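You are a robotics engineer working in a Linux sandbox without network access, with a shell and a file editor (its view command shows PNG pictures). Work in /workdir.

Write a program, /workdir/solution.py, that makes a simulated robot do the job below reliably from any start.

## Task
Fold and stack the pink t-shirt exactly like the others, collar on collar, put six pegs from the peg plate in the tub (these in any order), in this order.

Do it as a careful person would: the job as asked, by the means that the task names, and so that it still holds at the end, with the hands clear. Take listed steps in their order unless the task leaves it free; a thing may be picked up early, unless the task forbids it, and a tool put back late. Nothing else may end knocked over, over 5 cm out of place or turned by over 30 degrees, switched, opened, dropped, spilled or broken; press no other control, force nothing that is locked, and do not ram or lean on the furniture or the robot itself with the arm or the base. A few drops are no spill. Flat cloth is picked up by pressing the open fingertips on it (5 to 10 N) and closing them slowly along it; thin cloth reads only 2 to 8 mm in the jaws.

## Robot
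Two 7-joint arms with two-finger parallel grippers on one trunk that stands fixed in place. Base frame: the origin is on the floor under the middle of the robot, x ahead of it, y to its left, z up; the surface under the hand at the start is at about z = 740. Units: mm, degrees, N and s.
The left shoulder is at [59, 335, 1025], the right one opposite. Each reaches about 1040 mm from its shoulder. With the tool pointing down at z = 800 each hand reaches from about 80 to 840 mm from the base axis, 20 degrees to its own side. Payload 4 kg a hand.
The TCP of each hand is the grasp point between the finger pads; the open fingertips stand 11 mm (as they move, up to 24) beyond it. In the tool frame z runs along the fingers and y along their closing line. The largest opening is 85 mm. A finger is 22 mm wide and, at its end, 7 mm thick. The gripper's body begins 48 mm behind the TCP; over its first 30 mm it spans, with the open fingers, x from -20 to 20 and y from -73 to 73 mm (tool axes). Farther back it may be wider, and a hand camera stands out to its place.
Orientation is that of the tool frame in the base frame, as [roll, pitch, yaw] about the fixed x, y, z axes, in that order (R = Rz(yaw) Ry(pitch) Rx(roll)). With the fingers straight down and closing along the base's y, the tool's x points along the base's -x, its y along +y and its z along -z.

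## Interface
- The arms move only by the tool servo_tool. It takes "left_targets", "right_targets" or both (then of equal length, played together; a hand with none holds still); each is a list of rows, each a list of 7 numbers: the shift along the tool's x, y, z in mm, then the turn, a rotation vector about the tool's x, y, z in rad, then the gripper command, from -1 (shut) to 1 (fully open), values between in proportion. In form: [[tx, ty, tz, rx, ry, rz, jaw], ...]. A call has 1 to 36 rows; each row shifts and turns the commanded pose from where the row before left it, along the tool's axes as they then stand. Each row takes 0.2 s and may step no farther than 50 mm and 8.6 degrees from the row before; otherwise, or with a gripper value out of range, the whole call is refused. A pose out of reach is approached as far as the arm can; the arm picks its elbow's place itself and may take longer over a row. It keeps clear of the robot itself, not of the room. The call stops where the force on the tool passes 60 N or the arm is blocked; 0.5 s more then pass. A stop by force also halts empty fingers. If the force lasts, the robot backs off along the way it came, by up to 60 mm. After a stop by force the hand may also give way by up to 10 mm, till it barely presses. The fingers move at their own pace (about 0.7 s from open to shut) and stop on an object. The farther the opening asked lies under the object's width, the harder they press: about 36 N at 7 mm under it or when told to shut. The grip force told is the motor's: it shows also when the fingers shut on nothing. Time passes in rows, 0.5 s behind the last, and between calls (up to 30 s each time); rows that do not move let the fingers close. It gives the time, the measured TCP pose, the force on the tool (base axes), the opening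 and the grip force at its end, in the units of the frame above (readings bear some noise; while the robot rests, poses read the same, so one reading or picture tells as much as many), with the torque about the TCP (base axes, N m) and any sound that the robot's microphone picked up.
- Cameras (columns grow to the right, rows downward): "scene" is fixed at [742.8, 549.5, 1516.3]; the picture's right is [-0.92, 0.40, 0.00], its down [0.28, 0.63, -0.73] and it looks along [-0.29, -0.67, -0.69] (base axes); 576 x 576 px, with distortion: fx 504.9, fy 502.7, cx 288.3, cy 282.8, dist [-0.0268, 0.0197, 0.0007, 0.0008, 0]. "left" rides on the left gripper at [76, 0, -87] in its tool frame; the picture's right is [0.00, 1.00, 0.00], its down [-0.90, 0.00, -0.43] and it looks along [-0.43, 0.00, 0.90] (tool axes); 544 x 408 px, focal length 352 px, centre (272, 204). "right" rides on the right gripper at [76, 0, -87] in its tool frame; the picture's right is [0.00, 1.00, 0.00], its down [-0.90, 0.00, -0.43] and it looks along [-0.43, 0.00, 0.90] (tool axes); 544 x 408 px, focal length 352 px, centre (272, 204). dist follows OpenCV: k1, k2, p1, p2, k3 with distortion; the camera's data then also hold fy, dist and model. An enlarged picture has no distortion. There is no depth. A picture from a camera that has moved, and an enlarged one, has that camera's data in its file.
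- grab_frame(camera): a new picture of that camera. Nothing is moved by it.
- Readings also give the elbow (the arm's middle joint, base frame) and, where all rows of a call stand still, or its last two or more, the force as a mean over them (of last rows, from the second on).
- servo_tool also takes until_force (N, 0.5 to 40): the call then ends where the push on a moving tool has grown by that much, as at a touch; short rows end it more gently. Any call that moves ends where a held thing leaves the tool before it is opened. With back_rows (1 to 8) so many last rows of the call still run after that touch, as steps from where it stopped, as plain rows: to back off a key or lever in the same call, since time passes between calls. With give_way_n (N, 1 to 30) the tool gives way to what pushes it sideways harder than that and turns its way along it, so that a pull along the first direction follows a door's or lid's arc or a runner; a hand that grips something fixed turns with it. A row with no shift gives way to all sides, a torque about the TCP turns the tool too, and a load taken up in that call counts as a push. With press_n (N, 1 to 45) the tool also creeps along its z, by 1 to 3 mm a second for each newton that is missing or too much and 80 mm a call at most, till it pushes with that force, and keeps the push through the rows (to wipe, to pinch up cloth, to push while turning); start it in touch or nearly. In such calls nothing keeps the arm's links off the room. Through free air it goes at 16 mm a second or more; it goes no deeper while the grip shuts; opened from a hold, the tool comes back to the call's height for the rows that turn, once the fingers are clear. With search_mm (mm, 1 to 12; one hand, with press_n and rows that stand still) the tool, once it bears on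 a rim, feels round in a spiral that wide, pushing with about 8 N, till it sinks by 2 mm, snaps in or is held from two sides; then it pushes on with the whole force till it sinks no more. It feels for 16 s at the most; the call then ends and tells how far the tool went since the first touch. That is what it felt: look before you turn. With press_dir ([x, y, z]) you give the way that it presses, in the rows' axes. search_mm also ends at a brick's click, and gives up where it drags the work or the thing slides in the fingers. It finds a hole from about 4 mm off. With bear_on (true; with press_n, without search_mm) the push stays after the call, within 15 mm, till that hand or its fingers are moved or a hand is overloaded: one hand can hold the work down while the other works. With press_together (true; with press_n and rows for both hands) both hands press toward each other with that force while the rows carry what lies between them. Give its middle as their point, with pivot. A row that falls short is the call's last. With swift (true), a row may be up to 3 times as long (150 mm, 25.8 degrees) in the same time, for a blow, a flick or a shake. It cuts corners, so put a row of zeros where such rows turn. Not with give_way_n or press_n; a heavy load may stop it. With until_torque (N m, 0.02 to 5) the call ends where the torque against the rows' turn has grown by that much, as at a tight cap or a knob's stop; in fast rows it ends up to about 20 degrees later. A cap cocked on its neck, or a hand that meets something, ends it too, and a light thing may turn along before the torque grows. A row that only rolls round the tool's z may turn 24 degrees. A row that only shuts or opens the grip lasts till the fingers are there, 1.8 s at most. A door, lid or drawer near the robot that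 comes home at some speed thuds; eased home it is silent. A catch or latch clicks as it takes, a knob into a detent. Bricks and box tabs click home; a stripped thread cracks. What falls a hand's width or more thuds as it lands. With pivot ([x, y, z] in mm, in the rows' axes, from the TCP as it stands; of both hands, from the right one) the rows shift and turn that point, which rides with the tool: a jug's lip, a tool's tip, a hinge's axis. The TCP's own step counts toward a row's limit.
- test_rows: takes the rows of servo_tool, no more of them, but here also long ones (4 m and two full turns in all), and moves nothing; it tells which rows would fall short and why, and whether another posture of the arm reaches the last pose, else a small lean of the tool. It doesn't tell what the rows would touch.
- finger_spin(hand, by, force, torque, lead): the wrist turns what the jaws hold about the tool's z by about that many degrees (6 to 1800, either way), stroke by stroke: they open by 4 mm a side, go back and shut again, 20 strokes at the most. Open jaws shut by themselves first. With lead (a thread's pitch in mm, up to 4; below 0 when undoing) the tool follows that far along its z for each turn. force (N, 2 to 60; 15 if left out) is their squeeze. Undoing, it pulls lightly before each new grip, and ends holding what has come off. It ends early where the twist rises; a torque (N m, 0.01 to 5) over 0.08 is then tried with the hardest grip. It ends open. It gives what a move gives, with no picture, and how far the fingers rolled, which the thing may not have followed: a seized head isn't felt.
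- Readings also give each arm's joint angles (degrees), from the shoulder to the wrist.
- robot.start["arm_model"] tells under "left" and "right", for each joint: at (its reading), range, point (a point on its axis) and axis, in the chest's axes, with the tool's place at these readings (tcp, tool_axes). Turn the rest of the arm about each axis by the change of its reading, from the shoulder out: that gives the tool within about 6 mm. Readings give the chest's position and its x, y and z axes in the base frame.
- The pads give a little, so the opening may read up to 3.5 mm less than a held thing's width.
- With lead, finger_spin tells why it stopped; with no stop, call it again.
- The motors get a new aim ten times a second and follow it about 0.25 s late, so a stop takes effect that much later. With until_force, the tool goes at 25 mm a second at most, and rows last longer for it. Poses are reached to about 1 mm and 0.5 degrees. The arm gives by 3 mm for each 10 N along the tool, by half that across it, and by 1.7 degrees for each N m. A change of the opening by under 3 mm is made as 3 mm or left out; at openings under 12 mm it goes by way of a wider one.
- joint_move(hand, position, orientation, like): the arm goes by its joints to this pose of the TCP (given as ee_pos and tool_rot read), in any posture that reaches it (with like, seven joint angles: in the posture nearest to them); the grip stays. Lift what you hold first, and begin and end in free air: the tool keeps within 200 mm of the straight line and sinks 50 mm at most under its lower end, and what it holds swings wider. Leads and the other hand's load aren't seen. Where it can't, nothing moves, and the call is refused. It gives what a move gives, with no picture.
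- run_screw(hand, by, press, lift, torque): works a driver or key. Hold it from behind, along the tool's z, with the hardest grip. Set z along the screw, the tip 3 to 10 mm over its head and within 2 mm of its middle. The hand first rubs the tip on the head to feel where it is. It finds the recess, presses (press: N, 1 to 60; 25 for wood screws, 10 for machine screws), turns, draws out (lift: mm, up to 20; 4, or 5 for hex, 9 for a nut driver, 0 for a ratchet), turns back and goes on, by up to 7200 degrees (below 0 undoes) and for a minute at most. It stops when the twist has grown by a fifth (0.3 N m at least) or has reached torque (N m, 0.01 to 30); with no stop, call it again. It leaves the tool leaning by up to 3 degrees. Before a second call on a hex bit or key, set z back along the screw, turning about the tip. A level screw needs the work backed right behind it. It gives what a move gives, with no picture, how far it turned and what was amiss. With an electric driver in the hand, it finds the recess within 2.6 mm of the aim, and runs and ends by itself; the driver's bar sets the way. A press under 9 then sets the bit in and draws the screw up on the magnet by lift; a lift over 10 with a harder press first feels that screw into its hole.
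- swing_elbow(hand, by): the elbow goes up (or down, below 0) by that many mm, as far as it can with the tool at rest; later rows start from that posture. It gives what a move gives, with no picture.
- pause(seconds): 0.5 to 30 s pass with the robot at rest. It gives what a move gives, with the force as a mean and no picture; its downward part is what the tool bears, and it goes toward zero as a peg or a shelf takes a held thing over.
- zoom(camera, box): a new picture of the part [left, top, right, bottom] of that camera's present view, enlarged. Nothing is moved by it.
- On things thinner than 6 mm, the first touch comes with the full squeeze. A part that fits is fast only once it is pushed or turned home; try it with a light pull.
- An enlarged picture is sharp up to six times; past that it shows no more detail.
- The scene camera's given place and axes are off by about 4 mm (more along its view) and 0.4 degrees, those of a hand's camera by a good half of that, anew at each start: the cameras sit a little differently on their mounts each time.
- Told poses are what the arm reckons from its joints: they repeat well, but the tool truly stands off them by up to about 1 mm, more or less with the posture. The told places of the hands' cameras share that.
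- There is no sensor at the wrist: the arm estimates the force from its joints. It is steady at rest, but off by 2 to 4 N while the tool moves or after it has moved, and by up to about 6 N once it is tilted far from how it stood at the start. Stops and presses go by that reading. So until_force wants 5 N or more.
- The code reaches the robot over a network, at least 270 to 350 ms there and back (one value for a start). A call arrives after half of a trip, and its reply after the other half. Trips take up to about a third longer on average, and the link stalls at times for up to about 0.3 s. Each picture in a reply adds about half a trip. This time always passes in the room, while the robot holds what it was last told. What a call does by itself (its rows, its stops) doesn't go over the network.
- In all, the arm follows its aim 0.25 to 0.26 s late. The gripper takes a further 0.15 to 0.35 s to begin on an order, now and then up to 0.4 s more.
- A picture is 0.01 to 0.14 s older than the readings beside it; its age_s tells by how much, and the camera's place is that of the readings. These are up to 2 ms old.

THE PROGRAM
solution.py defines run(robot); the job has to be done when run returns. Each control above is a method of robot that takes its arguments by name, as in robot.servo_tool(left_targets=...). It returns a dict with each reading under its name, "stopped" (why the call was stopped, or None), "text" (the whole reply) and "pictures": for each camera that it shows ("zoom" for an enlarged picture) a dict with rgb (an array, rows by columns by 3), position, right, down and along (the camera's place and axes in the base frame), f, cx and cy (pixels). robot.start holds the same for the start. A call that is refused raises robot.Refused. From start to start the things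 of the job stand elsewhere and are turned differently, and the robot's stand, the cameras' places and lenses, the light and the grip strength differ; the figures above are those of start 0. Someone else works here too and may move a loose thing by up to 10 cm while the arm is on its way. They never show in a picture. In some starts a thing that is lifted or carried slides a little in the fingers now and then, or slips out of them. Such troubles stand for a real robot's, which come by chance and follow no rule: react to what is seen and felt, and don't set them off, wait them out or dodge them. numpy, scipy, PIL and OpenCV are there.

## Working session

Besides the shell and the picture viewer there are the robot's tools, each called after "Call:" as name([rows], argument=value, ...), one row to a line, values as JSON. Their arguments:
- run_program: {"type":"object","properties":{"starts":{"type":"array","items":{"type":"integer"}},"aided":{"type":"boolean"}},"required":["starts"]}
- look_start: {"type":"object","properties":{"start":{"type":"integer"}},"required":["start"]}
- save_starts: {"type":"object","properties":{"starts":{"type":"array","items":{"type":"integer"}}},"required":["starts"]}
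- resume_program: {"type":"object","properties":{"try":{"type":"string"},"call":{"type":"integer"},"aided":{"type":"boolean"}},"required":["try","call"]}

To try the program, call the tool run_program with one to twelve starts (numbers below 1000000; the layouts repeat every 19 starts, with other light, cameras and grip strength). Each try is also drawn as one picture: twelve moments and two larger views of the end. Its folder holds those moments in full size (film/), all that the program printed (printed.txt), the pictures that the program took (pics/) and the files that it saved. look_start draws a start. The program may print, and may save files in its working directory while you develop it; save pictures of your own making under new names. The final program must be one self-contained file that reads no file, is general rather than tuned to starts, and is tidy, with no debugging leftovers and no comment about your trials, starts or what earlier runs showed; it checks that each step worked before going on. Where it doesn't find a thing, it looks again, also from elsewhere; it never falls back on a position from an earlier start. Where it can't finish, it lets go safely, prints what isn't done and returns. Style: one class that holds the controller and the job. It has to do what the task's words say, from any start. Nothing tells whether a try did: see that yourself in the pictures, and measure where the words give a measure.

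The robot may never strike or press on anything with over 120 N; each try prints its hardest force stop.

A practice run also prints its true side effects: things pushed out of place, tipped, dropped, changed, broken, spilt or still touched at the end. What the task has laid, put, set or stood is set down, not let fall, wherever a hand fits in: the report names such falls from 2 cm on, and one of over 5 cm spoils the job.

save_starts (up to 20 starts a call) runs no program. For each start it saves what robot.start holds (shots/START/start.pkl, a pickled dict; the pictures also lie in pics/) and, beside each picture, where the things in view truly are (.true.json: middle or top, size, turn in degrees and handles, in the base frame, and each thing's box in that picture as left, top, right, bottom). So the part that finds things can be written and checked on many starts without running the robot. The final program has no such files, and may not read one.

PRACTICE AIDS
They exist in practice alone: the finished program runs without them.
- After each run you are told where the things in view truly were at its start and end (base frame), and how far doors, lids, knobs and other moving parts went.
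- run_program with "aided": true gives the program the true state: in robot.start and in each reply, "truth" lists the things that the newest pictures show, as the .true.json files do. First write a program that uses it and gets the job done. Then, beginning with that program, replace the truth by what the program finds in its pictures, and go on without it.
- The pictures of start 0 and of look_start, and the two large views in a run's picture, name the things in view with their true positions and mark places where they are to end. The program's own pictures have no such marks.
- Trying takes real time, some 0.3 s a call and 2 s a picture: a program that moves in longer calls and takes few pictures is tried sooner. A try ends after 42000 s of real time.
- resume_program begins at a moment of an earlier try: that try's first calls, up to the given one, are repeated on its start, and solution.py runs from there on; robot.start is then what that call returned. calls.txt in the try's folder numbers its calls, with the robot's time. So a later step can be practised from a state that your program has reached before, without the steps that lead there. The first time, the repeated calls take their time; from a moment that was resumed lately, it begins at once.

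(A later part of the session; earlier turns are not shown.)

```bash
cd /workdir && cat src/a_head.py src/b_see.py
```

```text
"""Folds the pink t-shirt, stacks it on the pile of folded shirts, then puts the six pegs in the tub.

The shirt is drawn out of its heap, spread by its sleeves, turned over by its hem so that it lies
flat on its front, folded in from both sides, folded in half, and laid on the pile collar up.
For that last step the pile's tray is slid within reach of both hands, and afterwards put back.
Lengths are in mm and angles in degrees, in the robot's base frame.
"""
import re
from contextlib import suppress
from itertools import chain, product

import cv2
import numpy as np
from scipy import ndimage
from scipy.optimize import least_squares
from scipy.spatial import cKDTree
from scipy.spatial.transform import Rotation

# The robot.
HANDS = ("left", "right")
SIDE = {"left": 1, "right": -1}
SHOULDER = {"left": np.array([59.0, 335.0, 1025.0]), "right": np.array([59.0, -335.0, 1025.0])}
UPPER_ARM, FOREARM, WRIST_TO_TCP, TCP_TO_TIP = 421.0, 314.0, 310.0, 24.2
# The bulk of a hand as balls (x, y, z, radius) in the tool frame.
HAND_BALLS = np.array([(80, 0, -90, 28), (0, 0, -80, 42), (0, 0, -180, 50), (0, 0, -310, 60),
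                       (0, 42, -45, 24), (0, -42, -45, 24)])
PINCH_REACH = 970.0  # how far from its shoulder a hand can pinch cloth on the table
EMPTY = 1.2  # shut jaws that read less than this hold nothing

# Heights and sizes of the things. Their places are taken from pictures.
TABLE = 740.0
HEAP_TOP = TABLE + 111
PILE_TOP, PILE_WIDTH, PILE_LENGTH = TABLE + 46, 189.0, 229.0
TRAY_HALF = np.array([112.5, 135.0])
TUB_FLOOR, TUB_RIM, TUB_RADIUS = TABLE + 4, TABLE + 75, 58.0
PEGS, PEG_FOOT, PEG_HEIGHT = 6, TABLE + 4, 16.0
PEG_GRIP, PEG_HELD = 11.0, 13.5  # the opening asked for a peg, and the least that is read with one in the jaws

# Half the outline of the flat shirt: u across from its middle, v down from the collar.
HALF_SHIRT = np.array([(0, 13), (51, 0), (62, 13), (135, 44), (247, 114), (198, 195), (162, 185), (162, 437), (0, 437)], float)
SHIRT_LENGTH, SHIRT_WIDTH, SLEEVE_REACH = 437.0, 324.0, 240.0

# The folds.
CREASE = 88.0  # how far from the shirt's middle its sides are folded in
SLEEVE_PULL = 22.0  # how far a sleeve is drawn toward the collar, which keeps the side seam taut
HEM_STOP = 88.0  # how far short of the collar's edge the hands lay the hem
HEM_DRIFT = 4.0  # how far the laid hem settles toward the side that was folded last
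FOLD_GAIN = 13.0  # how far the fold moves on over the pile as the hands let go of it

# Directions in which the left and the right hand seek corners of the outline: out to their own side, and toward the robot.
NEAR_CORNERS, SIDE_TIPS, SLEEVE_TIPS, FAR_CORNERS = ([way, way] for way in ((1, 0.55), (1, 0.2), (1, -0.2), (0.6, -1)))
CROSSED_CORNERS = [[(0.2, -1), (1, 0.55)], [(1, 0.55), (0.2, -1)]]

# Ways of two hands that lay hanging cloth: v, height, and how far the fingers lean toward the cloth.
SLEEVE_LAY = [(110, 420, 30), (45, 385, 45), (85, 305, 45), (240, 135, 25), (385, 40, 0), (415, 14, 0)]
SHORT_LAY = SLEEVE_LAY[:4] + [(320, 40, 0), (345, 14, 0)]  # keeps a bunched shirt well back from the table's edge
HEM_LAY = [(-15, 470, 30), (-15, 428, 45), (15, 408, 45), (28, 355, 45), (196, 156, 25), (378, 36, 0), (416, 8, 0)]
STACK_LAY = [(250, 190, 0), (195, 172, 0), (100, 105, 17), (40, 52, 31), (0, 14, 35)]

# The grid on which the table is mapped.
MAP_ORIGIN, MAP_CELL, MAP_SHAPE = np.array([60.0, -1500.0]), 4.0, (290, 750)


class Mishap(Exception):
    """A step did not come out as it should."""


class Miss(Mishap):
    """A grip failed before anything was moved, so the step can simply be tried again."""


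class Undone(Mishap):
    """The folding has gone wrong, so the shirt has to be spread again."""


# ---------------------------------------------------------------- plane geometry

def unit(degrees):
    return np.stack([np.cos(np.radians(degrees)), np.sin(np.radians(degrees))], -1)


def bearing(vector):
    return float(np.degrees(np.arctan2(vector[1], vector[0])))


def wrap(degrees, period=360.0):
    return (degrees + period / 2) % period - period / 2


def norm(vectors):
    return np.linalg.norm(vectors, axis=-1)


def place(frame, points):
    """A frame is (x, y, bearing of v); its points are (u, v), with u a quarter turn clockwise from v."""
    points = np.asarray(points, float)
    return frame[..., :2] + points[..., :1] * unit(frame[..., 2] - 90) + points[..., 1:] * unit(frame[..., 2])


def local(frame, points):
    """The inverse of `place`."""
    return (np.asarray(points, float) - frame[:2]) @ unit(frame[2] - np.array([90, 0])).T


def heading(frame, way):
    return bearing(place(frame, way) - frame[:2])


def resample(ring, step):
    ring = np.vstack([ring, ring[:1]])
    way = np.r_[0, np.cumsum(norm(np.diff(ring, axis=0)))]
    at = np.arange(0, way[-1], step)
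    return np.c_[np.interp(at, way, ring[:, 0]), np.interp(at, way, ring[:, 1])]


def area(ring):
    return cv2.contourArea(ring.astype(np.float32))


def middle(ring):
    moments = cv2.moments(ring.astype(np.float32))
    return np.array([moments["m10"], moments["m01"]]) / moments["m00"]


def box(ring):
    """The smallest rectangle round a ring: middle, width, length and bearing of the length."""
    centre, (a, b), angle = cv2.minAreaRect(ring.astype(np.float32))
    return np.array(centre), min(a, b), max(a, b), angle if a > b else angle + 90


def corner(ring, way, among=slice(None)):
    """The ring's farthest point along `way`, and the unit vector from there into the ring."""
    tip = ring[among][np.argmax(ring[among] @ way)]
    inward = ring[norm(ring - tip) < 35].mean(0) - tip
    return tip, inward / max(norm(inward), 1e-6)


def register(model, ring, frame):
    """Moves the frame till its model points lie on the ring. Also gives each point's distance from it."""
    tree = cKDTree(ring)
    for scale in (15.0, 3.0):
        fit = least_squares(lambda d: tree.query(place(frame + d - 100, model))[0], np.full(3, 100.0),
                            loss="cauchy", f_scale=scale, diff_step=0.004, x_scale=[1, 1, 0.3], max_nfev=25)
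        frame = frame + fit.x - 100
    return frame, tree.query(place(frame, model))[0]


SHIRT = resample(np.vstack([HALF_SHIRT, HALF_SHIRT[::-1] * [-1, 1]]), 8.0)
TRAY = resample(np.array([(-1, -1), (1, -1), (1, 1), (-1, 1)]) * TRAY_HALF, 6.0)


def fit_shirt(ring):
    """The frame of a flat shirt with this outline, and the misfit of each point of its model."""
    tree = cKDTree(ring)
    frames = [np.r_[middle(ring) - middle(SHIRT)[1] * unit(turn), turn] for turn in range(0, 360, 10)]
    frames.sort(key=lambda frame: np.minimum(tree.query(place(frame, SHIRT))[0], 40).mean())
    return min((register(SHIRT, ring, frame) for frame in frames[:2]), key=lambda fit: np.minimum(fit[1], 40).mean())


# ---------------------------------------------------------------- pictures

def ground(picture, pixels, z):
    """Where the rays through these pixels (column, row) meet the level z."""
    flat = (np.asarray(pixels, float) + 0.5 - [picture["cx"], picture["cy"]]) / picture["f"]
    rays = flat[:, :1] * picture["right"] + flat[:, 1:] * picture["down"] + picture["along"]
    eye = np.asarray(picture["position"], float)
    return eye[:2] + rays[:, :2] * ((z - eye[2]) / np.minimum(rays[:, 2], -0.05))[:, None]


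def sample(picture, layer, points, z):
    """The values of a per-pixel layer at a grid of places (x, y) on the level z; 0 outside the picture."""
    rays = np.dstack([points, np.full(points.shape[:2], z)]) - picture["position"]
    scale = picture["f"] / np.maximum(rays @ picture["along"], 1e-3)
    columns = np.clip(rays @ picture["right"] * scale + picture["cx"] - 0.5, -9, 9999).astype(np.float32)
    rows = np.clip(rays @ picture["down"] * scale + picture["cy"] - 0.5, -9, 9999).astype(np.float32)
    return cv2.remap(layer.astype(np.float32), columns, rows, cv2.INTER_LINEAR)


def colours(picture):
    """Masks of the colours that matter, with the camera's cast judged from the blue table."""
    rgb = cv2.GaussianBlur(picture["rgb"].astype(np.float32), (0, 0), 0.7)
    red, green, blue = np.moveaxis(np.log(rgb + 4), -1, 0)
    warm, purple = red - blue, red + blue - 2 * green
    if (warm < -0.25).mean() > 0.05:
        purple = purple - np.clip(np.median(purple[warm < -0.25]), -0.12, 0.06)
    lit = rgb.max(-1) > 45
    pale = np.clip((np.log(259) - green) / 0.42, 0.12, 1)  # in glare the red is cut off, and pink looks that much paler
    masks = {
        "table": (warm < -0.15) & (np.abs(purple) < 0.085),
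        "pink": (purple > 0.28 * pale) & (red - green < 0.95) & (red - green > 0.16 * pale) & (blue - green > -0.12),
        "cyan": (warm < -0.06) & (purple < -0.075) & lit,
        "brown": (warm > 0.3) & (purple < 0.28),
        "yellow": (warm > 0.2) & (purple < -0.05 - 0.3 * warm) & lit,
        "white": (warm > -0.13) & (warm < 0.33) & (np.abs(purple) < 0.13) & (rgb.max(-1) > 70),
    }
    return {name: mask if name == "yellow" else ndimage.binary_opening(mask) for name, mask in masks.items()}


def outlines(picture, mask, z):
    """The blobs of a mask as (outline on the level z, whether it is wholly in the picture), largest first."""
    found = []
    for pixels in cv2.findContours(mask.astype(np.uint8), cv2.RETR_EXTERNAL, cv2.CHAIN_APPROX_NONE)[0]:
        if cv2.contourArea(pixels) >= 40:
            pixels = pixels[:, 0]
            whole = pixels.min() > 2 and (pixels.max(0) < np.array(mask.shape[::-1]) - 3).all()
            smooth = ndimage.gaussian_filter1d(pixels.astype(float), 1.2, axis=0, mode="wrap")
            found.append((resample(ground(picture, smooth, z), 1.0), bool(whole)))
    return sorted(found, key=lambda blob: -area(blob[0]))


def find_pink(picture, z):
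    """The pink shirt's outline on the level z, or None."""
    blobs = outlines(picture, colours(picture)["pink"], z)
    return blobs[0][0] if blobs and area(blobs[0][0]) > 6000 else None


def shows_front(picture, frame):
    """Whether the dark seam of the low front neckline runs across a flat shirt."""
    u, v = np.meshgrid(np.arange(-40, 41, 2.0), np.arange(35, 90.0))
    shade = np.log(picture["rgb"][..., 1] + 4.0)
    arcs = [sample(picture, shade, place(frame, np.dstack([u + shift, v - 0.0135 * u ** 2])), TABLE + 6) for shift in range(-10, 11, 5)]
    valleys = ndimage.gaussian_filter(np.array(arcs), (0, 4, 2), order=(0, 2, 0), mode="nearest")
    return np.percentile(valleys[:, 17:42], 25, axis=2).max() > 0.001


def find_pile(picture):
    """The frame of the top shirt (its middle, with v toward the collar), and whether all of it is in view."""
    cyan = colours(picture)["cyan"]
    for ring, whole in outlines(picture, cyan, PILE_TOP - 5):
        centre, _, length, along = box(ring)
        if area(ring) < 9000 or length > 1.25 * PILE_LENGTH:
            continue
        grid = np.stack(np.meshgrid(np.arange(-60, 61, 2.0), np.arange(25, 96, 2.0)), -1)
        shade = cv2.GaussianBlur(np.log(picture["rgb"][..., 1] + 4.0), (0, 0), 1.0)
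        creases = []
        for end in (grid, -grid):
            points = place(np.r_[centre, along], end)
            inside = ndimage.binary_erosion(sample(picture, cyan, points, PILE_TOP) > 0.5, iterations=6, border_value=1)
            lines = np.abs(ndimage.gaussian_laplace(sample(picture, shade, points, PILE_TOP), 2.0))
            creases.append((lines * inside).sum() / (inside.sum() + 1))
        frame = np.r_[centre, wrap(along + (180 if creases[1] > creases[0] else 0))]
        return frame, whole and area(ring) > 0.75 * PILE_WIDTH * PILE_LENGTH
    return None, False


def find_tray(picture, guess):
    """The frame of the tray under a shirt, turned by less than a quarter from `guess`. Its collar end shows best."""
    masks = colours(picture)
    laden = ndimage.binary_closing(masks["brown"] | masks["cyan"] | masks["yellow"] | masks["pink"], iterations=2)
    for ring, _ in outlines(picture, laden, TABLE + 10):
        if cv2.pointPolygonTest(ring.astype(np.float32), tuple(guess[:2]), False) > 0:
            fits = [register(TRAY, ring, guess + (0, 0, turn)) for turn in range(-80, 81, 20)]
            frame = min(fits, key=lambda fit: np.minimum(fit[1], 20).mean())[0]
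            frame[2] = guess[2] + wrap(frame[2] - guess[2], 180)
            frame, misfit = register(TRAY[TRAY[:, 1] > 0], ring, frame)
            if np.median(misfit) < 3:
                return frame
    return None


def find_tub(picture):
    """The middle of the tub's rim: a circle that is white just inside and not just outside."""
    steps = np.arange(-600, 601, 2.0)
    grid = np.stack(np.meshgrid(steps, steps, indexing="ij"), -1) + np.asarray(picture["position"][:2])
    white = sample(picture, colours(picture)["white"], grid, TUB_RIM)
    radii = 2 * np.hypot(*np.mgrid[-36:37, -36:37]) - TUB_RADIUS
    inner, outer = (radii > -7) & (radii < 0), (radii > 1) & (radii < 8)
    score = cv2.filter2D(white, -1, (inner / inner.sum() - outer / outer.sum()).astype(np.float32))
    best = np.unravel_index(np.argmax(score), score.shape)
    if score[best] < 0.53:
        return None
    return grid[(score > 0.9 * score[best]) & (norm(grid - grid[best]) < 12)].mean(0)


def find_pegs(picture):
    """Yellow things of a peg's size that stand out from what is round them, each as a frame with v along it."""
    _, green, blue = np.moveaxis(picture["rgb"] + 4.0, -1, 0)
    level, pegs = PEG_FOOT + 0.6 * PEG_HEIGHT, []
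    for ring, whole in outlines(picture, colours(picture)["yellow"], level):
        hull = resample(cv2.convexHull(ring.astype(np.float32))[:, 0].astype(float), 1.0)
        if not whole or len(hull) < 130:
            continue
        moments = cv2.moments(hull.astype(np.float32))
        frame = np.r_[middle(hull), bearing((moments["mu20"] - moments["mu02"], 2 * moments["mu11"])) / 2]
        shape = local(frame, hull)
        width, length = np.ptp(shape, axis=0)
        inside, around = (sample(picture, green - blue / 2, place(frame, shape * scale)[None], level)
                          for scale in (0.6, (1 + 10 / width, 1.2)))
        vivid = np.percentile(sample(picture, green / blue, ring[None], level), 75) > 1.5
        if 62 < length < 92 and 11 < width < 38 and vivid and np.percentile(around, 60) < 0.66 * np.percentile(inside, 75):
            pegs.append(np.r_[place(frame, (0, shape[:, 1].min() + length / 2)), frame[2]])
    return pegs
```

```bash
cd /workdir && cat src/c_arm.py
```

```text
# ---------------------------------------------------------------- poses
# A pose is (x, y, z of the TCP, azimuth of the tool's x, lean x, lean y, opening). The lean tells by how
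# many degrees, and to which side, the fingers point away from straight down.

def tool_axes(poses):
    c, s = np.cos(np.radians(poses[..., 3])), np.sin(np.radians(poses[..., 3]))
    zero = np.zeros_like(c)
    upright = np.stack([c, s, zero, s, -c, zero, zero, zero, zero - 1], -1).reshape(*c.shape, 3, 3)
    return Rotation.from_rotvec(np.stack([poses[..., 5], -poses[..., 4], zero], -1), degrees=True).as_matrix() @ upright


def poses_at(points, az, leans, opening, offsets):
    """The poses that put the tool's points `offsets` at `points`, one for each lean."""
    poses = np.zeros((len(leans), 7))
    poses[:, 3], poses[:, 4:6], poses[:, 6] = az, leans, opening
    poses[:, :3] = points - (tool_axes(poses) @ np.asarray(offsets, float)[..., None])[..., 0]
    return poses


def strain(hand, poses):
    """How far (mm or degrees) poses lie outside the arm's comfortable range; 0 inside."""
    fingers = tool_axes(poses)[..., 2]
    arm = poses[..., :3] - WRIST_TO_TCP * fingers - SHOULDER[hand]
    span = np.clip(norm(arm), 266, 712)[..., None]
    line = arm / norm(arm)[..., None]
    up = [0, 0, 1] - line[..., 2:] * line
    along = (span ** 2 + FOREARM ** 2 - UPPER_ARM ** 2) / (2 * span)
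    forearm = (along * line - np.sqrt(FOREARM ** 2 - along ** 2) * up / (norm(up)[..., None] + 1e-9)) / FOREARM
    bend = np.degrees(np.arccos(np.clip((forearm * fingers).sum(-1), -1, 1)))
    return np.abs(norm(arm) - span[..., 0]) + np.maximum(bend - 106, 0) + np.maximum(110 - arm[..., 0], 0)


def carried(poses, points):
    """Where points of the tool frame are, for each pose."""
    return poses[:, None, :3] + np.einsum("nij,kj->nki", tool_axes(poses), np.asarray(points, float))


def gaps(left, right):
    """The room between the two hands, for each pair of poses."""
    centres, radii = HAND_BALLS[:, :3], HAND_BALLS[:, 3]
    apart = norm(carried(left, centres)[:, None, :, None] - carried(right, centres)[None, :, None])
    return (apart - radii - radii[:, None]).min((2, 3))


def outward(hand, point):
    """The bearing from a hand's shoulder to a point."""
    return bearing(np.asarray(point[:2]) - SHOULDER[hand][:2])


def finger_length(opening):
    """How far the fingertips stand beyond the TCP."""
    return TCP_TO_TIP - 57.15 * (1 - np.sqrt(1 - (opening / 114.3 - 0.103) ** 2))


def hand_bulk(opening):
    """Points of the tool frame on the outside of the fingers, the gripper's body and the camera."""
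    knuckles, body = opening / 2 + 30, opening / 8 + 63
    sections = ((11, opening / 2 + 8, finger_length(opening)), (14, knuckles, -22), (17, (knuckles + body) / 2, -35),
                (20, body, -48), (20, body, -64))
    gripper = [(x * deep, y * wide, z) for x in (-1, 1) for y in np.linspace(-1, 1, 5) for deep, wide, z in sections]
    return gripper + [(x, y, -80) for x in (-38, 60, 100) for y in (-30, 0, 30)]


def shifted(pose, by=(0, 0, 0), opening=None):
    return np.r_[pose[:3] + by, pose[3:6], pose[6] if opening is None else opening]


def servo_rows(path):
    """The rows for servo_tool that lead from each pose of a path to the next."""
    rows = []
    for a, b in zip(path, path[1:]):
        axes = tool_axes(a)
        turn = Rotation.from_matrix(axes.T @ tool_axes(b)).as_rotvec()
        rows.append(np.r_[axes.T @ (b[:3] - a[:3]), turn, np.clip(b[6] / 42.5 - 1, -1, 1)].tolist())
    return rows


def clearance(free):
    """For each cell of a map, how far it lies inside the free part (below 0: outside)."""
    return MAP_CELL * (ndimage.distance_transform_edt(free) - ndimage.distance_transform_edt(~free))


LEANS = np.stack(np.meshgrid(np.arange(-100, 101, 4.0), np.arange(-100, 101, 4.0)), -1).reshape(-1, 2)


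class Job:
    """Controls the two arms and does the job."""

    def __init__(self, robot):
        self.robot = robot
        self.now = robot.start
        self.aim = {}  # the pose that each hand was last told to take
        for hand in HANDS:
            roll = self.now[hand + "_joint angles"][6]
            self.aim[hand] = self.measured(hand, outward(hand, self.now[hand + "_ee_pos"]) - SIDE[hand] * roll)
        self.margin = 20  # how far a hand that pinches cloth keeps from tall things
        self.cells = MAP_ORIGIN + MAP_CELL * np.stack(np.mgrid[:MAP_SHAPE[0], :MAP_SHAPE[1]], -1)
        self.bare = np.zeros(MAP_SHAPE, bool)
        self.low = np.zeros(MAP_SHAPE, bool)
        self.views = []
        # From the map: the table's cells, front edge and right end, and the room at each cell for cloth, fingertips and hands.
        self.table = self.front = self.wall = self.room = self.tip_room = self.hand_room = None
        # Frames: where the flat shirt should lie, where it does lie, the pile, and its tray.
        self.plan = self.frame = self.pile = self.tray = None
        self.ring = None  # the pink shirt's outline as last seen
        self.tub = np.full(2, np.inf)  # the middle of the tub's rim as last seen
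        self.folder = None  # the hand that folds the sides
        self.setbacks = 0  # how many steps in a row broke off while the shirt was being spread

    @staticmethod
    def retry(step, look):
        """Does a step; after a miss, looks and tries again."""
        for _ in range(2):
            try:
                return step()
            except Miss:
                look()
        return step()

    # ------------------------------------------------------------ moving

    def measured(self, hand, near_az):
        """The pose that the hand reads, its azimuth within half a turn of `near_az`."""
        axes = Rotation.from_euler("xyz", self.now[hand + "_tool_rot"], degrees=True).as_matrix()
        fingers = axes[:, 2]
        lean = unit(bearing(fingers)) * bearing((-fingers[2], norm(fingers[:2])))
        upright = Rotation.from_rotvec([-lean[1], lean[0], 0.0], degrees=True).as_matrix() @ axes
        az = near_az + wrap(bearing(upright[:, 0]) - near_az)
        return np.r_[self.now[hand + "_ee_pos"], az, lean, self.now[hand + "_opening"]]

    def tip(self, hand):
        return self.aim[hand][:3] + TCP_TO_TIP * tool_axes(self.aim[hand])[:, 2]

    def pose(self, hand, point, az=None, opening=None, lean=(0, 0), offset=(0, 0, TCP_TO_TIP), shun=()):
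        """The pose with the fingertips at a point, as near to the wished lean as the arm allows.

        `shun` holds the bearings toward which the lean had better not give way."""
        az = self.aim[hand][3] if az is None else az
        opening = self.aim[hand][6] if opening is None else opening
        options = poses_at(point, az, LEANS + lean, opening, offset)
        cost = 20 * strain(hand, options) + norm(LEANS) + 1e3 * (norm(LEANS + lean) > 105)
        cost += sum(3 * np.maximum(LEANS @ unit(way), 0) for way in shun)
        return options[np.argmin(cost)]

    def raised(self, hand, pose, height):
        """A pose that much higher, leaning more if the arm needs it."""
        return self.pose(hand, pose[:3] + (0, 0, height), pose[3], pose[6], pose[4:6], (0, 0, 0))

    def best_hand(self, *points):
        """The hand that reaches all the points with the least lean."""
        def effort(hand):
            return max(norm(self.pose(hand, point)[4:6]) + 0.01 * norm(point - SHOULDER[hand]) for point in map(np.array, points))
        return min(HANDS, key=effort)

    def move(self, routes, step=48.0, resumes=8, **options):
        """Takes the hands through their waypoints together; a waypoint is a pose or (pose, step).

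        Returns False if the touch asked for in the options ended the move."""
        routes = {hand: route if isinstance(route, list) else [route] for hand, route in routes.items()}
        paths = {hand: [self.aim[hand]] for hand in routes}
        for k in range(max(map(len, routes.values()))):
            goals, count = {}, 1
            for hand, route in routes.items():
                goal = route[min(k, len(route) - 1)]
                goals[hand], pace = goal if isinstance(goal, tuple) else (goal, step)
                change = goals[hand] - paths[hand][-1]
                turn = abs(change[3]) + norm(change[4:6])
                count = max(count, norm(change[:3]) / pace, turn / 8)
            for hand, goal in goals.items():
                part = np.linspace(paths[hand][-1], goal, int(np.ceil(count - 1e-6)) + 1)[1:]
                part[:, 6] = goal[6]
                paths[hand].extend(part)
        count = len(paths[next(iter(paths))]) - 1
        for first in range(0, count, 36):
            parts = {hand: np.array(path[first:first + 37]) for hand, path in paths.items()}
            rows = {hand + "_targets": servo_rows(part) for hand, part in parts.items()}
            self.now = self.robot.servo_tool(**rows, **options)
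            stopped = self.now["stopped"] or ""
            cut = re.search(r"row (\d+)", stopped + "".join(str(text) for key, text in self.now.items() if "out of reach" in key))
            done = min(first + (int(cut[1]) if cut else 36), count)
            for hand, path in paths.items():
                self.aim[hand] = path[done].copy()
                if stopped or cut:
                    self.aim[hand][:6] = self.measured(hand, path[done][3])[:6]
            if not (stopped or cut):
                continue
            unloaded = max(norm(self.now[hand + "_contact_force"]) for hand in paths) < 8
            if stopped and "held thing" not in stopped and not (unloaded and "blocked;" in stopped):
                if "until_force" in options:
                    return False
                raise Mishap("the arm met something")
            if not resumes or not stopped and any(norm(self.aim[hand][:3] - path[done][:3]) > 30 for hand, path in paths.items()):
                raise Mishap("a place was out of reach")
            return self.move({hand: path[done + (not stopped):] for hand, path in paths.items()}, step, resumes - 1, **options)
        return True

    def swing(self, hand, pose):
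        """Goes to a pose by the joints, into the posture with the elbow up and the wrist unwound."""
        axes = tool_axes(pose)
        out = outward(hand, pose[:3] - WRIST_TO_TCP * axes[:, 2])
        like = [-SIDE[hand] * out, 15, 0, 80, 0, 80, float(np.clip(-SIDE[hand] * (pose[3] - out), -170, 170))]
        try:
            self.now = self.robot.joint_move(hand=hand, position=pose[:3].tolist(), like=like,
                                             orientation=Rotation.from_matrix(axes).as_euler("xyz", degrees=True).tolist())
            self.aim[hand][:6] = self.measured(hand, pose[3])[:6] if self.now["stopped"] else pose[:6]
        except self.robot.Refused:
            self.move({hand: pose})

    def straighten(self, hand):
        """Over many moves the elbow sinks to one side and the wrist may flip over, which uses up the joints' range."""
        joints, pose = self.now[hand + "_joint angles"], self.aim[hand].copy()
        if abs(joints[4]) > 90:  # a flipped wrist rolls back without a wide swing only while it is nearly straight
            ahead = np.r_[600, SHOULDER[hand][1], 1150, 0, 50, 0, pose[6]]
            with suppress(Mishap):
                self.move({hand: ahead}, resumes=0)
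            self.swing(hand, ahead)
        if max(abs(joints[2]), abs(joints[4])) > 35:
            self.swing(hand, pose)

    def parked(self, hand, clear_of):
        """A pose high up on the hand's own side, well away from a place."""
        y = SIDE[hand] * max(260, SIDE[hand] * clear_of[1] + 500)
        return self.pose(hand, (440, y, 1130), 0, 85, (20, 0))

    def alone(self, hand, pose, place_of_work):
        """Takes one empty hand to a pose and the other out of its way."""
        other = HANDS[hand == "left"]
        goals = {hand: pose, other: self.parked(other, place_of_work)}
        with suppress(Mishap):
            self.move({each: self.raised(each, aim, np.clip(920 - aim[2], 0, 200)) for each, aim in self.aim.items()}, resumes=0)
        try:
            self.move(goals)
        except Mishap:
            for each in (other, hand):
                self.swing(each, goals[each])
                self.aim[each][6] = goals[each][6]
        for each in HANDS:
            self.straighten(each)

    # ------------------------------------------------------------ looking

    def picture(self, hand):
        return self.robot.grab_frame(camera=hand)["pictures"][hand]

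    def view(self, hand, point, distance, opening=85):
        """Looks down on a point, which comes to lie a little above the open fingers in the picture."""
        sight = np.array([76.0, 0.0, -87.0]) + distance * np.array([-0.35, 0.0, 0.937])
        self.alone(hand, self.pose(hand, point, 0, opening, (25, 0), sight), point)
        return self.picture(hand)

    def mind_tub(self, picture):
        """The tub's shaded wall has the table's colour, so the map alone would let a hand come too near it."""
        seen = find_tub(picture)
        if seen is not None:
            self.tub = seen

    def chart(self, picture):
        """Enters in the map where a picture shows bare table, and where nothing but flat wooden things."""
        masks = colours(picture)
        self.views.append(picture)
        self.mind_tub(picture)
        self.bare |= sample(picture, masks["table"], self.cells, TABLE) > 0.5
        self.low |= sample(picture, masks["table"] | masks["brown"], self.cells, TABLE) > 0.5
        labels, _ = ndimage.label(ndimage.binary_opening(self.bare, iterations=2))
        if not labels.any():
            raise Mishap("the table was not found")
        self.table = labels == 1 + np.argmax(np.bincount(labels.ravel())[1:])
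        self.front, self.wall = np.percentile(self.cells[self.table][:, 0], 2), self.cells[self.table][:, 1].min()
        before = self.cells[..., 0] < self.front + 12
        self.room = clearance(self.table)
        self.tip_room = clearance(self.table | before)
        self.hand_room = clearance(ndimage.binary_closing(self.low, iterations=2) | before)

    @staticmethod
    def lookup(layer, points):
        cells = np.clip(np.rint((points[..., :2] - MAP_ORIGIN) / MAP_CELL).astype(int), 0, np.array(MAP_SHAPE) - 1)
        return layer[cells[..., 0], cells[..., 1]]

    def sweep(self):
        """Pictures from high up all along the table, keeping well inside the part of it seen so far."""
        for hand, way in (("right", -1), ("left", 1)):
            y = 250.0 * way
            for _ in range(4):
                self.alone(hand, self.pose(hand, (490, y, 1290), 0, 85, (37, 0)), (490, y))
                picture = self.picture(hand)
                self.chart(picture)
                yield picture
                farther = min(way * y + 300, (way * self.cells[self.table][:, 1]).max() - 280, 760)
                if farther < way * y + 80:
                    break
                y = way * farther

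    def search(self, find, what, pictures=None):
        """What `find` makes of the first picture that shows the thing; if none at hand does, new ones are taken."""
        for picture in chain(pictures or self.views[::-1], self.sweep()):
            found = find(picture)
            if found is not None:
                return found
        raise Mishap(f"{what} was not found")
```

```bash
cd /workdir && sed -n 1,330p src/d_job.py
```

```text
    # ------------------------------------------------------------ the lie of the table

    def survey(self):
        """Finds the pile and the free stretch of table where the shirt can be spread."""
        for hand, y in (("left", 400), ("right", -200)):
            self.swing(hand, self.pose(hand, (494, y, 1290), 0, 85, (37, 0)))
        for hand in HANDS:
            self.chart(self.picture(hand))
        self.see_pile()
        self.chart(self.views.pop())
        self.plan_spread()
        for opening in (0, 85):
            self.chart(self.view_patch(opening))
        self.plan_spread()

    def see_pile(self):
        guess, turned = self.pile, 0 if self.pile is None else self.pile[2]
        for _ in range(4):
            if guess is None:
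                guess = self.search(lambda picture: find_pile(picture)[0], "the pile")
            point = np.r_[guess[:2], PILE_TOP]
            self.views.append(self.view(self.best_hand(point), point, 440))
            found, whole = find_pile(self.views[-1])
            if found is not None:
                found[2] = turned + wrap(found[2] - turned)
            tray = find_tray(self.views[-1], found) if whole and norm(found[:2] - guess[:2]) < 50 else None
            if tray is not None:
                self.pile, self.tray = found, tray
                return
            if found is None:
                self.views.clear()
            guess = found
        raise Mishap("the pile was not found")

    def plan_spread(self):
        """Chooses the frame for the flat shirt: collar away, clear of other things and in reach of both hands."""
        inside = np.stack(np.meshgrid([-100, -35, 35, 100], np.arange(60, 400, 65)), -1).reshape(-1, 2)
        model = np.minimum(np.vstack([SHIRT[::2], inside]), [999, SHIRT_LENGTH - 10])
        necks = self.cells[::2, ::2][self.room[::2, ::2] > 0]
        options = []
        for turn in range(-16, 17, 4):
            spread = necks[:, None] + place(np.array([0, 0, 180 + turn]), model)
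            cost = (np.maximum(25 - self.lookup(self.room, spread), 0) ** 2).mean(1) + 0.3 * abs(turn)
            cost += 0.05 * np.maximum(60 - self.lookup(self.room, spread[:, np.abs(model[:, 0]) > 150]).min(1), 0)
            for hand in HANDS:
                far = necks + place(np.array([0, 0, 180 + turn]), (SIDE[hand] * 142, 0))
                cost += 0.25 * np.maximum(norm(far - SHOULDER[hand][:2]) - 930, 0)
            options.append((cost.min(), np.r_[necks[np.argmin(cost)], 180 + turn]))
        self.plan = min(options, key=lambda option: option[0])[1]
        self.folder = self.best_hand(*(self.spot(u, v) for u in (-150, 150) for v in (100, 400)))

    def spot(self, u, v, height=0):
        return np.r_[place(self.plan, (u, v)), TABLE + height]

    def view_patch(self, opening=85):
        return self.view(self.folder, self.spot(0, 190), 680, opening)

    def see_shirt(self):
        patch = self.view_patch()
        self.mind_tub(patch)
        self.ring = self.search(lambda picture: find_pink(picture, TABLE + 6), "the pink shirt", [patch])

    # ------------------------------------------------------------ handling cloth

    def touch_poses(self, hand, spot, inward, turn, opening, level, slack, centred):
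        """The best poses whose fingertips stand on a spot and close along the bearing `inward`, and their costs.

        The spot moves inward and the closing line turns as far as reach, nearby things and a later `turn` demand.
        Leaning fingers touch with one edge: that edge comes on the spot, or their middle if `centred`."""
        insets, offs, tilts = [0, 6, 12, 20, 30, 42], np.arange(-slack, slack + 1, 10), np.r_[-32:25:8, 30:55:6]
        inset, off, side, tilt = (a.ravel() for a in np.meshgrid(insets, offs, [-90, 90], tilts))
        out = outward(hand, spot)
        az = out + wrap(inward + off + side - out)
        edges = np.c_[-9 * np.clip(tilt / 16, -1, 1), 0 * az, np.full(len(az), finger_length(opening))]
        points = np.c_[spot + inset[:, None] * unit(inward) + centred * edges[:, :1] * unit(az), np.full(len(az), level)]
        poses = poses_at(points, az, tilt[:, None] * unit(az), opening, edges)
        bulk = carried(poses, hand_bulk(opening))
        room = np.minimum(self.lookup(self.hand_room, bulk), norm(bulk[..., :2] - self.tub) - TUB_RADIUS + 7)
        scrape = (np.maximum(10 - self.lookup(self.tip_room, bulk), 0) * (bulk[..., 2] < TABLE + 25)
                  + np.maximum(self.margin - room, 0) * (bulk[..., 2] < TUB_RIM + 8)).max(1)
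        twist = np.maximum(np.abs(az - out), np.abs(az + turn - out))
        cost = (10 * strain(hand, poses) + 6 * scrape + inset + 0.8 * np.abs(off) + 0.5 * np.abs(tilt) - 0.01 * tilt
                + 0.1 * twist + 10 * np.maximum(twist - 145, 0))
        best = np.argsort(cost)[:250]
        return poses[best], cost[best]

    def pinch(self, grips, opening=40, bias=1.0, level=TABLE, slack=30, centred=False):
        """Pinches up cloth; a grip is (spot, bearing into the cloth, turn to follow).

        With a bias of 1 the inner finger stays where it is, so the cloth beyond it is not dragged."""
        poses, costs = zip(*(self.touch_poses(hand, *grip, opening, level, slack, centred) for hand, grip in grips.items()))
        total = costs[0] if len(grips) == 1 else costs[0][:, None] + costs[1] + 5 * np.maximum(28 - gaps(*poses), 0)
        best = np.unravel_index(np.argmin(total), total.shape)
        touch = {hand: options[index] for hand, options, index in zip(grips, poses, best)}
        self.log("touch", {hand: pose[3:6] for hand, pose in touch.items()}, total.min())
        self.move({hand: [self.raised(hand, pose, 170), shifted(pose, (0, 0, 85))] for hand, pose in touch.items()})
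        above = (0, 0, 30 if level > TABLE else 22)
        if not self.move({hand: shifted(pose, above) for hand, pose in touch.items()}, until_force=20):
            self.move({hand: shifted(pose, (0, 0, 120)) for hand, pose in touch.items()})
            self.margin += 10
            raise Miss("something stands in the hand's way")
        routes = {}
        for hand, pose in touch.items():
            _, across, fingers = tool_axes(pose).T
            across = across * np.sign(across[:2] @ unit(grips[hand][1]))
            pressed = shifted(pose, (0, 0, -3))
            routes[hand] = [(pressed, 10), pressed]
            for gap in [*np.arange(opening - 14, 0, -14), 0, 0, 0]:
                rise = fingers * (finger_length(opening) - finger_length(gap))
                routes[hand].append(shifted(pressed, rise + across * bias * (opening - max(gap, 4)) / 2, gap))
        self.move(routes)
        self.confirm_grip(grips)

    def holders(self):
        return [hand for hand in HANDS if self.aim[hand][6] < 15 and self.now[hand + "_opening"] > EMPTY]

    def confirm_grip(self, hands):
        for _ in range(3):
            if max(self.now[hand + "_opening"] for hand in hands) > 11:
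                self.now = self.robot.pause(seconds=0.7)
        if min(self.now[hand + "_opening"] for hand in hands) < EMPTY:
            self.let_go({hand: np.zeros(2) for hand in hands})
            raise Miss("the fingers caught nothing")

    def let_go(self, ways, opening=40, stroke=(6, 14)):
        """Opens the hands and draws them off, each its own way, first by a stroke (out, up) over the cloth.

        They yield as they open, so that the finger on the cloth's side pushes no pleat into it."""
        routes = {}
        for hand, way in ways.items():
            way = np.r_[way, 0]
            start = shifted(self.aim[hand], way * 0.4 * (opening - 4), opening)
            end = shifted(start, way * stroke[0] + (0, 0, stroke[1]))
            routes[hand] = [start, start, (end, 14), self.raised(hand, shifted(end, way * 6), 50)]
        with suppress(Mishap):
            self.move(routes, resumes=2)

    def release(self):
        """After a mishap: lowers whatever the hands still hold till it rests, and lets go."""
        down = {hand: self.pose(hand, np.r_[self.tip(hand)[:2], TABLE + 15], lean=self.aim[hand][4:6])
                for hand in self.holders() if self.tip(hand)[2] > TABLE + 40}
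        if down:
            with suppress(Mishap):
                self.move(down, until_force=8)
        self.let_go({hand: np.zeros(2) for hand in HANDS}, opening=30)

    def arc(self, hand, target, turn, lean, rise, count=7):
        """Waypoints that carry held cloth over to a target, as a page is turned."""
        start, aim, route = self.tip(hand), self.aim[hand], []
        for part in np.arange(1, count + 1) / count:
            way = 0.35 * (1 - np.cos(np.pi * part)) + 0.3 * part
            point = start + (target - start) * way + (0, 0, rise * norm(target - start) * np.sin(np.pi * part))
            route.append(self.pose(hand, point, aim[3] + turn * way, 0, (1 - way) * aim[4:6] + way * lean))
        return route

    def lay_with_both(self, turns, way, spans, shift=(0, 0)):
        """Lifts what both hands hold, spreads it as far as it gives, and lays it down toward the robot."""
        ahead = -unit(self.plan[2])
        azimuths = {hand: self.aim[hand][3] + turns[hand] for hand in HANDS}

        def poses(span, v, height, lean):
            points = {hand: self.spot(SIDE[hand] * span / 2 + shift[0], v + shift[1], height) for hand in HANDS}
            return {hand: self.pose(hand, points[hand], azimuths[hand], 0, lean * ahead) for hand in HANDS}

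        def apart():
            return norm(self.tip("left") - self.tip("right"))

        def pull():
            return np.subtract(self.now["right_contact_force"], self.now["left_contact_force"])[:2] @ unit(self.plan[2] - 90) / 2

        widest = spans[0]
        lifted = poses(min(apart(), widest), *way[0])
        self.move({hand: [shifted(self.aim[hand], (0, 0, 60)), lifted[hand]] for hand in HANDS})
        if not self.move(poses(widest, *way[0]), 10, until_force=8) or pull() > 3:
            widest = apart() - 2 * pull()
        self.log("spread", widest, self.now["left_contact_force"], self.now["right_contact_force"])
        holders = self.holders()
        if not holders:
            raise Mishap("the shirt slipped out of both hands")
        if len(holders) == 1:  # laid down the middle, the shirt stays in reach of both hands
            widest = 0
        stations = [poses(min(span, widest), *point) for span, point in zip(spans, way)]
        self.move({hand: [station[hand] for station in stations] for hand in holders}, 45)
        self.let_go({hand: unit(heading(self.plan, (SIDE[hand], 1))) for hand in holders})

    # ------------------------------------------------------------ spreading the shirt

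    def draw_out_heap(self):
        """Takes the heap by its crown and trails it over the table, which leaves the sleeves at its tail."""
        def find_heap(picture):
            ring = find_pink(picture, TABLE + 25)
            return None if ring is None else middle(ring)

        centre = self.search(find_heap, "the pink shirt")
        hand = self.best_hand(np.r_[centre, TABLE + 65], self.spot(0, 40, 50))
        for _ in range(3):
            seen = find_heap(self.view(hand, np.r_[centre, TABLE + 25], 450))
            if seen is None:
                raise Miss("the pink shirt is not where it was")
            centre, off = seen, norm(seen - centre)
            if off < 40:
                break
        az = 21
        crown = self.pose(hand, np.r_[centre + 14 * unit(az), HEAP_TOP - 46], az, 85, 35 * unit(az))
        approach = [shifted(crown, (-50, -15, 120)), shifted(crown, (-30, -10, 50))]
        self.move({hand: [*approach, (crown, 30), shifted(crown, opening=0)]})
        self.confirm_grip([hand])
        self.trail(hand, self.plan[2] - 270)

    def trail(self, hand, az):
        """Lifts what one hand holds, turns it, and lays it down away from the robot."""
        lifted = self.pose(hand, np.r_[self.tip(hand)[:2] - (58, 5), TABLE + 370], lean=self.aim[hand][4:6])
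        self.move({hand: [shifted(self.aim[hand], (-15, 0, 60)), lifted]})
        self.confirm_grip([hand])
        reach = [norm(self.spot(0, 250) - SHOULDER[each]) for each in HANDS]
        u = np.clip(0.1 * (reach[0] - reach[1]), -45, 45)
        self.move({hand: self.pose(hand, self.spot(u, 315, 340), az)})
        self.move({hand: [self.pose(hand, self.spot(u, v, height)) for v, height in ((315, 246), (175, 136), (35, 46))]})
        self.let_go({hand: np.zeros(2)}, opening=70)

    def turn_round(self):
        """Takes a flat shirt below its middle and trails it the other way round."""
        self.pinch({self.folder: (place(self.frame, (0, 300)), self.frame[2], 0)}, bias=0, slack=10)
        az = self.aim[self.folder][3]
        self.trail(self.folder, az - np.copysign(180, az - outward(self.folder, self.tip(self.folder))))

    def corners(self, ways):
        """For each hand, the corner in its reach that lies farthest along that hand's way."""
        found = {}
        for hand, (out, down) in zip(HANDS, ways):
            reach = norm(self.ring - SHOULDER[hand][:2])
            near = reach < max(PINCH_REACH, reach.min() + 20)
            found[hand] = corner(self.ring, unit(heading(self.plan, (SIDE[hand] * out, down))), near)
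        return found

    def span(self, ways):
        """The two corners' distance, and how far the outline strays from the line between them."""
        left, right = (tip for tip, _ in self.corners(ways).values())
        return norm(left - right), cKDTree(self.ring).query(np.linspace(left, right, 20))[0].max()

    def spread(self, ways, lay=SLEEVE_LAY):
        """Hangs the shirt from two corners. Held by its sleeves, it comes to lie with its hem at the far end."""
        grips = {hand: (tip + 16 * inward, bearing(inward), 0) for hand, (tip, inward) in self.corners(ways).items()}
        self.pinch(grips, bias=0.5, slack=70)
        short = [np.clip(norm(self.spot(SIDE[hand] * 140, 90)[:2] - SHOULDER[hand][:2]) - 865, 0, 45) for hand in HANDS]
        shift = (0.7 * (short[0] - short[1]), max(short))
        self.lay_with_both(dict.fromkeys(HANDS, 0), lay, [400, 400, 400, 400, 340, 290], shift)

    def untangle(self, attempt):
        """Spreads a shirt that lies anyhow. Each lay makes one more of its corners flop out sideways or trail behind."""
        holds, width = sorted(CROSSED_CORNERS, key=self.span, reverse=True), self.span(SIDE_TIPS)[0]
        holds.insert(0 if width > 420 or width < 260 and attempt % 2 == 0 else 2, SIDE_TIPS)
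        self.log("untangle", holds[self.setbacks % len(holds)], self.span(SIDE_TIPS))
        self.spread(holds[self.setbacks % len(holds)], SHORT_LAY)

    def turn_over_by_hem(self):
        turns = {hand: -90 * SIDE[hand] for hand in HANDS}
        self.pinch({hand: (tip + 16 * inward, heading(self.plan, (-SIDE[hand], 1)), turns[hand])
                    for hand, (tip, inward) in self.corners(FAR_CORNERS).items()}, bias=0.5)
        self.lay_with_both(turns, HEM_LAY, [SHIRT_WIDTH - 40] * len(HEM_LAY))

    def lay_anew(self, step, *arguments):
        """Does a step that lays the shirt down anew, and looks how it lies then, even if the step broke off."""
        try:
            self.retry(lambda: step(*arguments), self.see_shirt)
            self.setbacks = 0
        except Mishap:
            self.release()
            self.setbacks += 1
        self.see_shirt()

    def flatten(self):
        """Lays the shirt out again and again till it lies flat on its front, collar at the far end."""
        body, collar, allowed = np.abs(SHIRT[:, 0]) < SHIRT_WIDTH / 2 + 1, SHIRT[:, 1] < 20, 11
        for attempt in range(24):
            self.frame, misfit = fit_shirt(self.ring)
            nearer, askew = local(self.plan, self.frame[:2])[1], abs(wrap(self.frame[2] - self.plan[2]))
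            hem, bow = self.span(FAR_CORNERS)
            self.log("fit", self.frame - self.plan, misfit.mean(), misfit[body].mean(), misfit[collar].mean(), "hem", hem, bow)
            if misfit.mean() > 24 or askew > 30:
                if -52 < hem - SHIRT_WIDTH < 15 and bow < 25 and not self.setbacks:
                    self.lay_anew(self.turn_over_by_hem)
                else:
                    self.lay_anew(self.untangle, attempt)
            elif shows_front(self.picture(self.folder), self.frame):
                self.lay_anew(self.turn_round)
                self.lay_anew(self.spread, NEAR_CORNERS)
            elif max(misfit[body].mean(), misfit[collar].mean(), 0.45 * nearer, 0.55 * askew) > allowed:
                self.lay_anew(self.spread, SLEEVE_TIPS)
                allowed *= 1.3
            else:
                return
        raise Mishap("the shirt would not lie flat")

    # ------------------------------------------------------------ folding

    def track(self, still):
        """Looks again and moves the shirt's frame with the part of the outline that should be unchanged."""
        before = local(self.frame, self.ring[::6])
        self.see_shirt()
        frame, _ = register(before[still(*before.T)], self.ring, self.frame)
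        self.log("track", frame - self.frame)
        self.frame = frame

    def edge(self, side, v):
        """How far out the outline lies on one side at a level v."""
        outline = local(self.frame, self.ring)
        level = np.abs(outline[:, 1] - v) < 15
        return (side * outline[level, 0]).max() if level.any() else 0.0

    def side_corner(self, side, down, among):
        return corner(self.ring, unit(heading(self.frame, (side, down))), among(local(self.frame, self.ring)[:, 1]))

    def carry_over(self, side, target, height, turn, lean):
        """Turns the held part of one side over onto the shirt's back and lets go."""
        hand, over = self.folder, unit(heading(self.frame, (-side, 0)))
        self.move({hand: self.arc(hand, np.r_[place(self.frame, target), TABLE + height], turn, -lean * over, 0.36)}, 35)
        self.let_go({hand: over}, 28)
        self.track(lambda u, v: side * u < 55)
        self.log("edges", [self.edge(side, v) for v in (60, 130, 200, 300, 400)])

    def fold_hem_corner(self, side, crease):
        tip, inward = self.side_corner(side, 0.7, lambda v: v > 300)
        self.pinch({self.folder: (tip + 16 * inward, bearing(inward), -70 * side)})
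        u, v = local(self.frame, self.tip(self.folder)[:2])
        self.log("hem tip", local(self.frame, tip), bearing(inward), "held", u, v)
        self.carry_over(side, (side * (2 * crease - 4) - u, v - 5), 16, -70 * side, 35)
        if self.edge(side, 420) > crease + 40:
            raise Miss("a corner of the hem did not stay folded")
```

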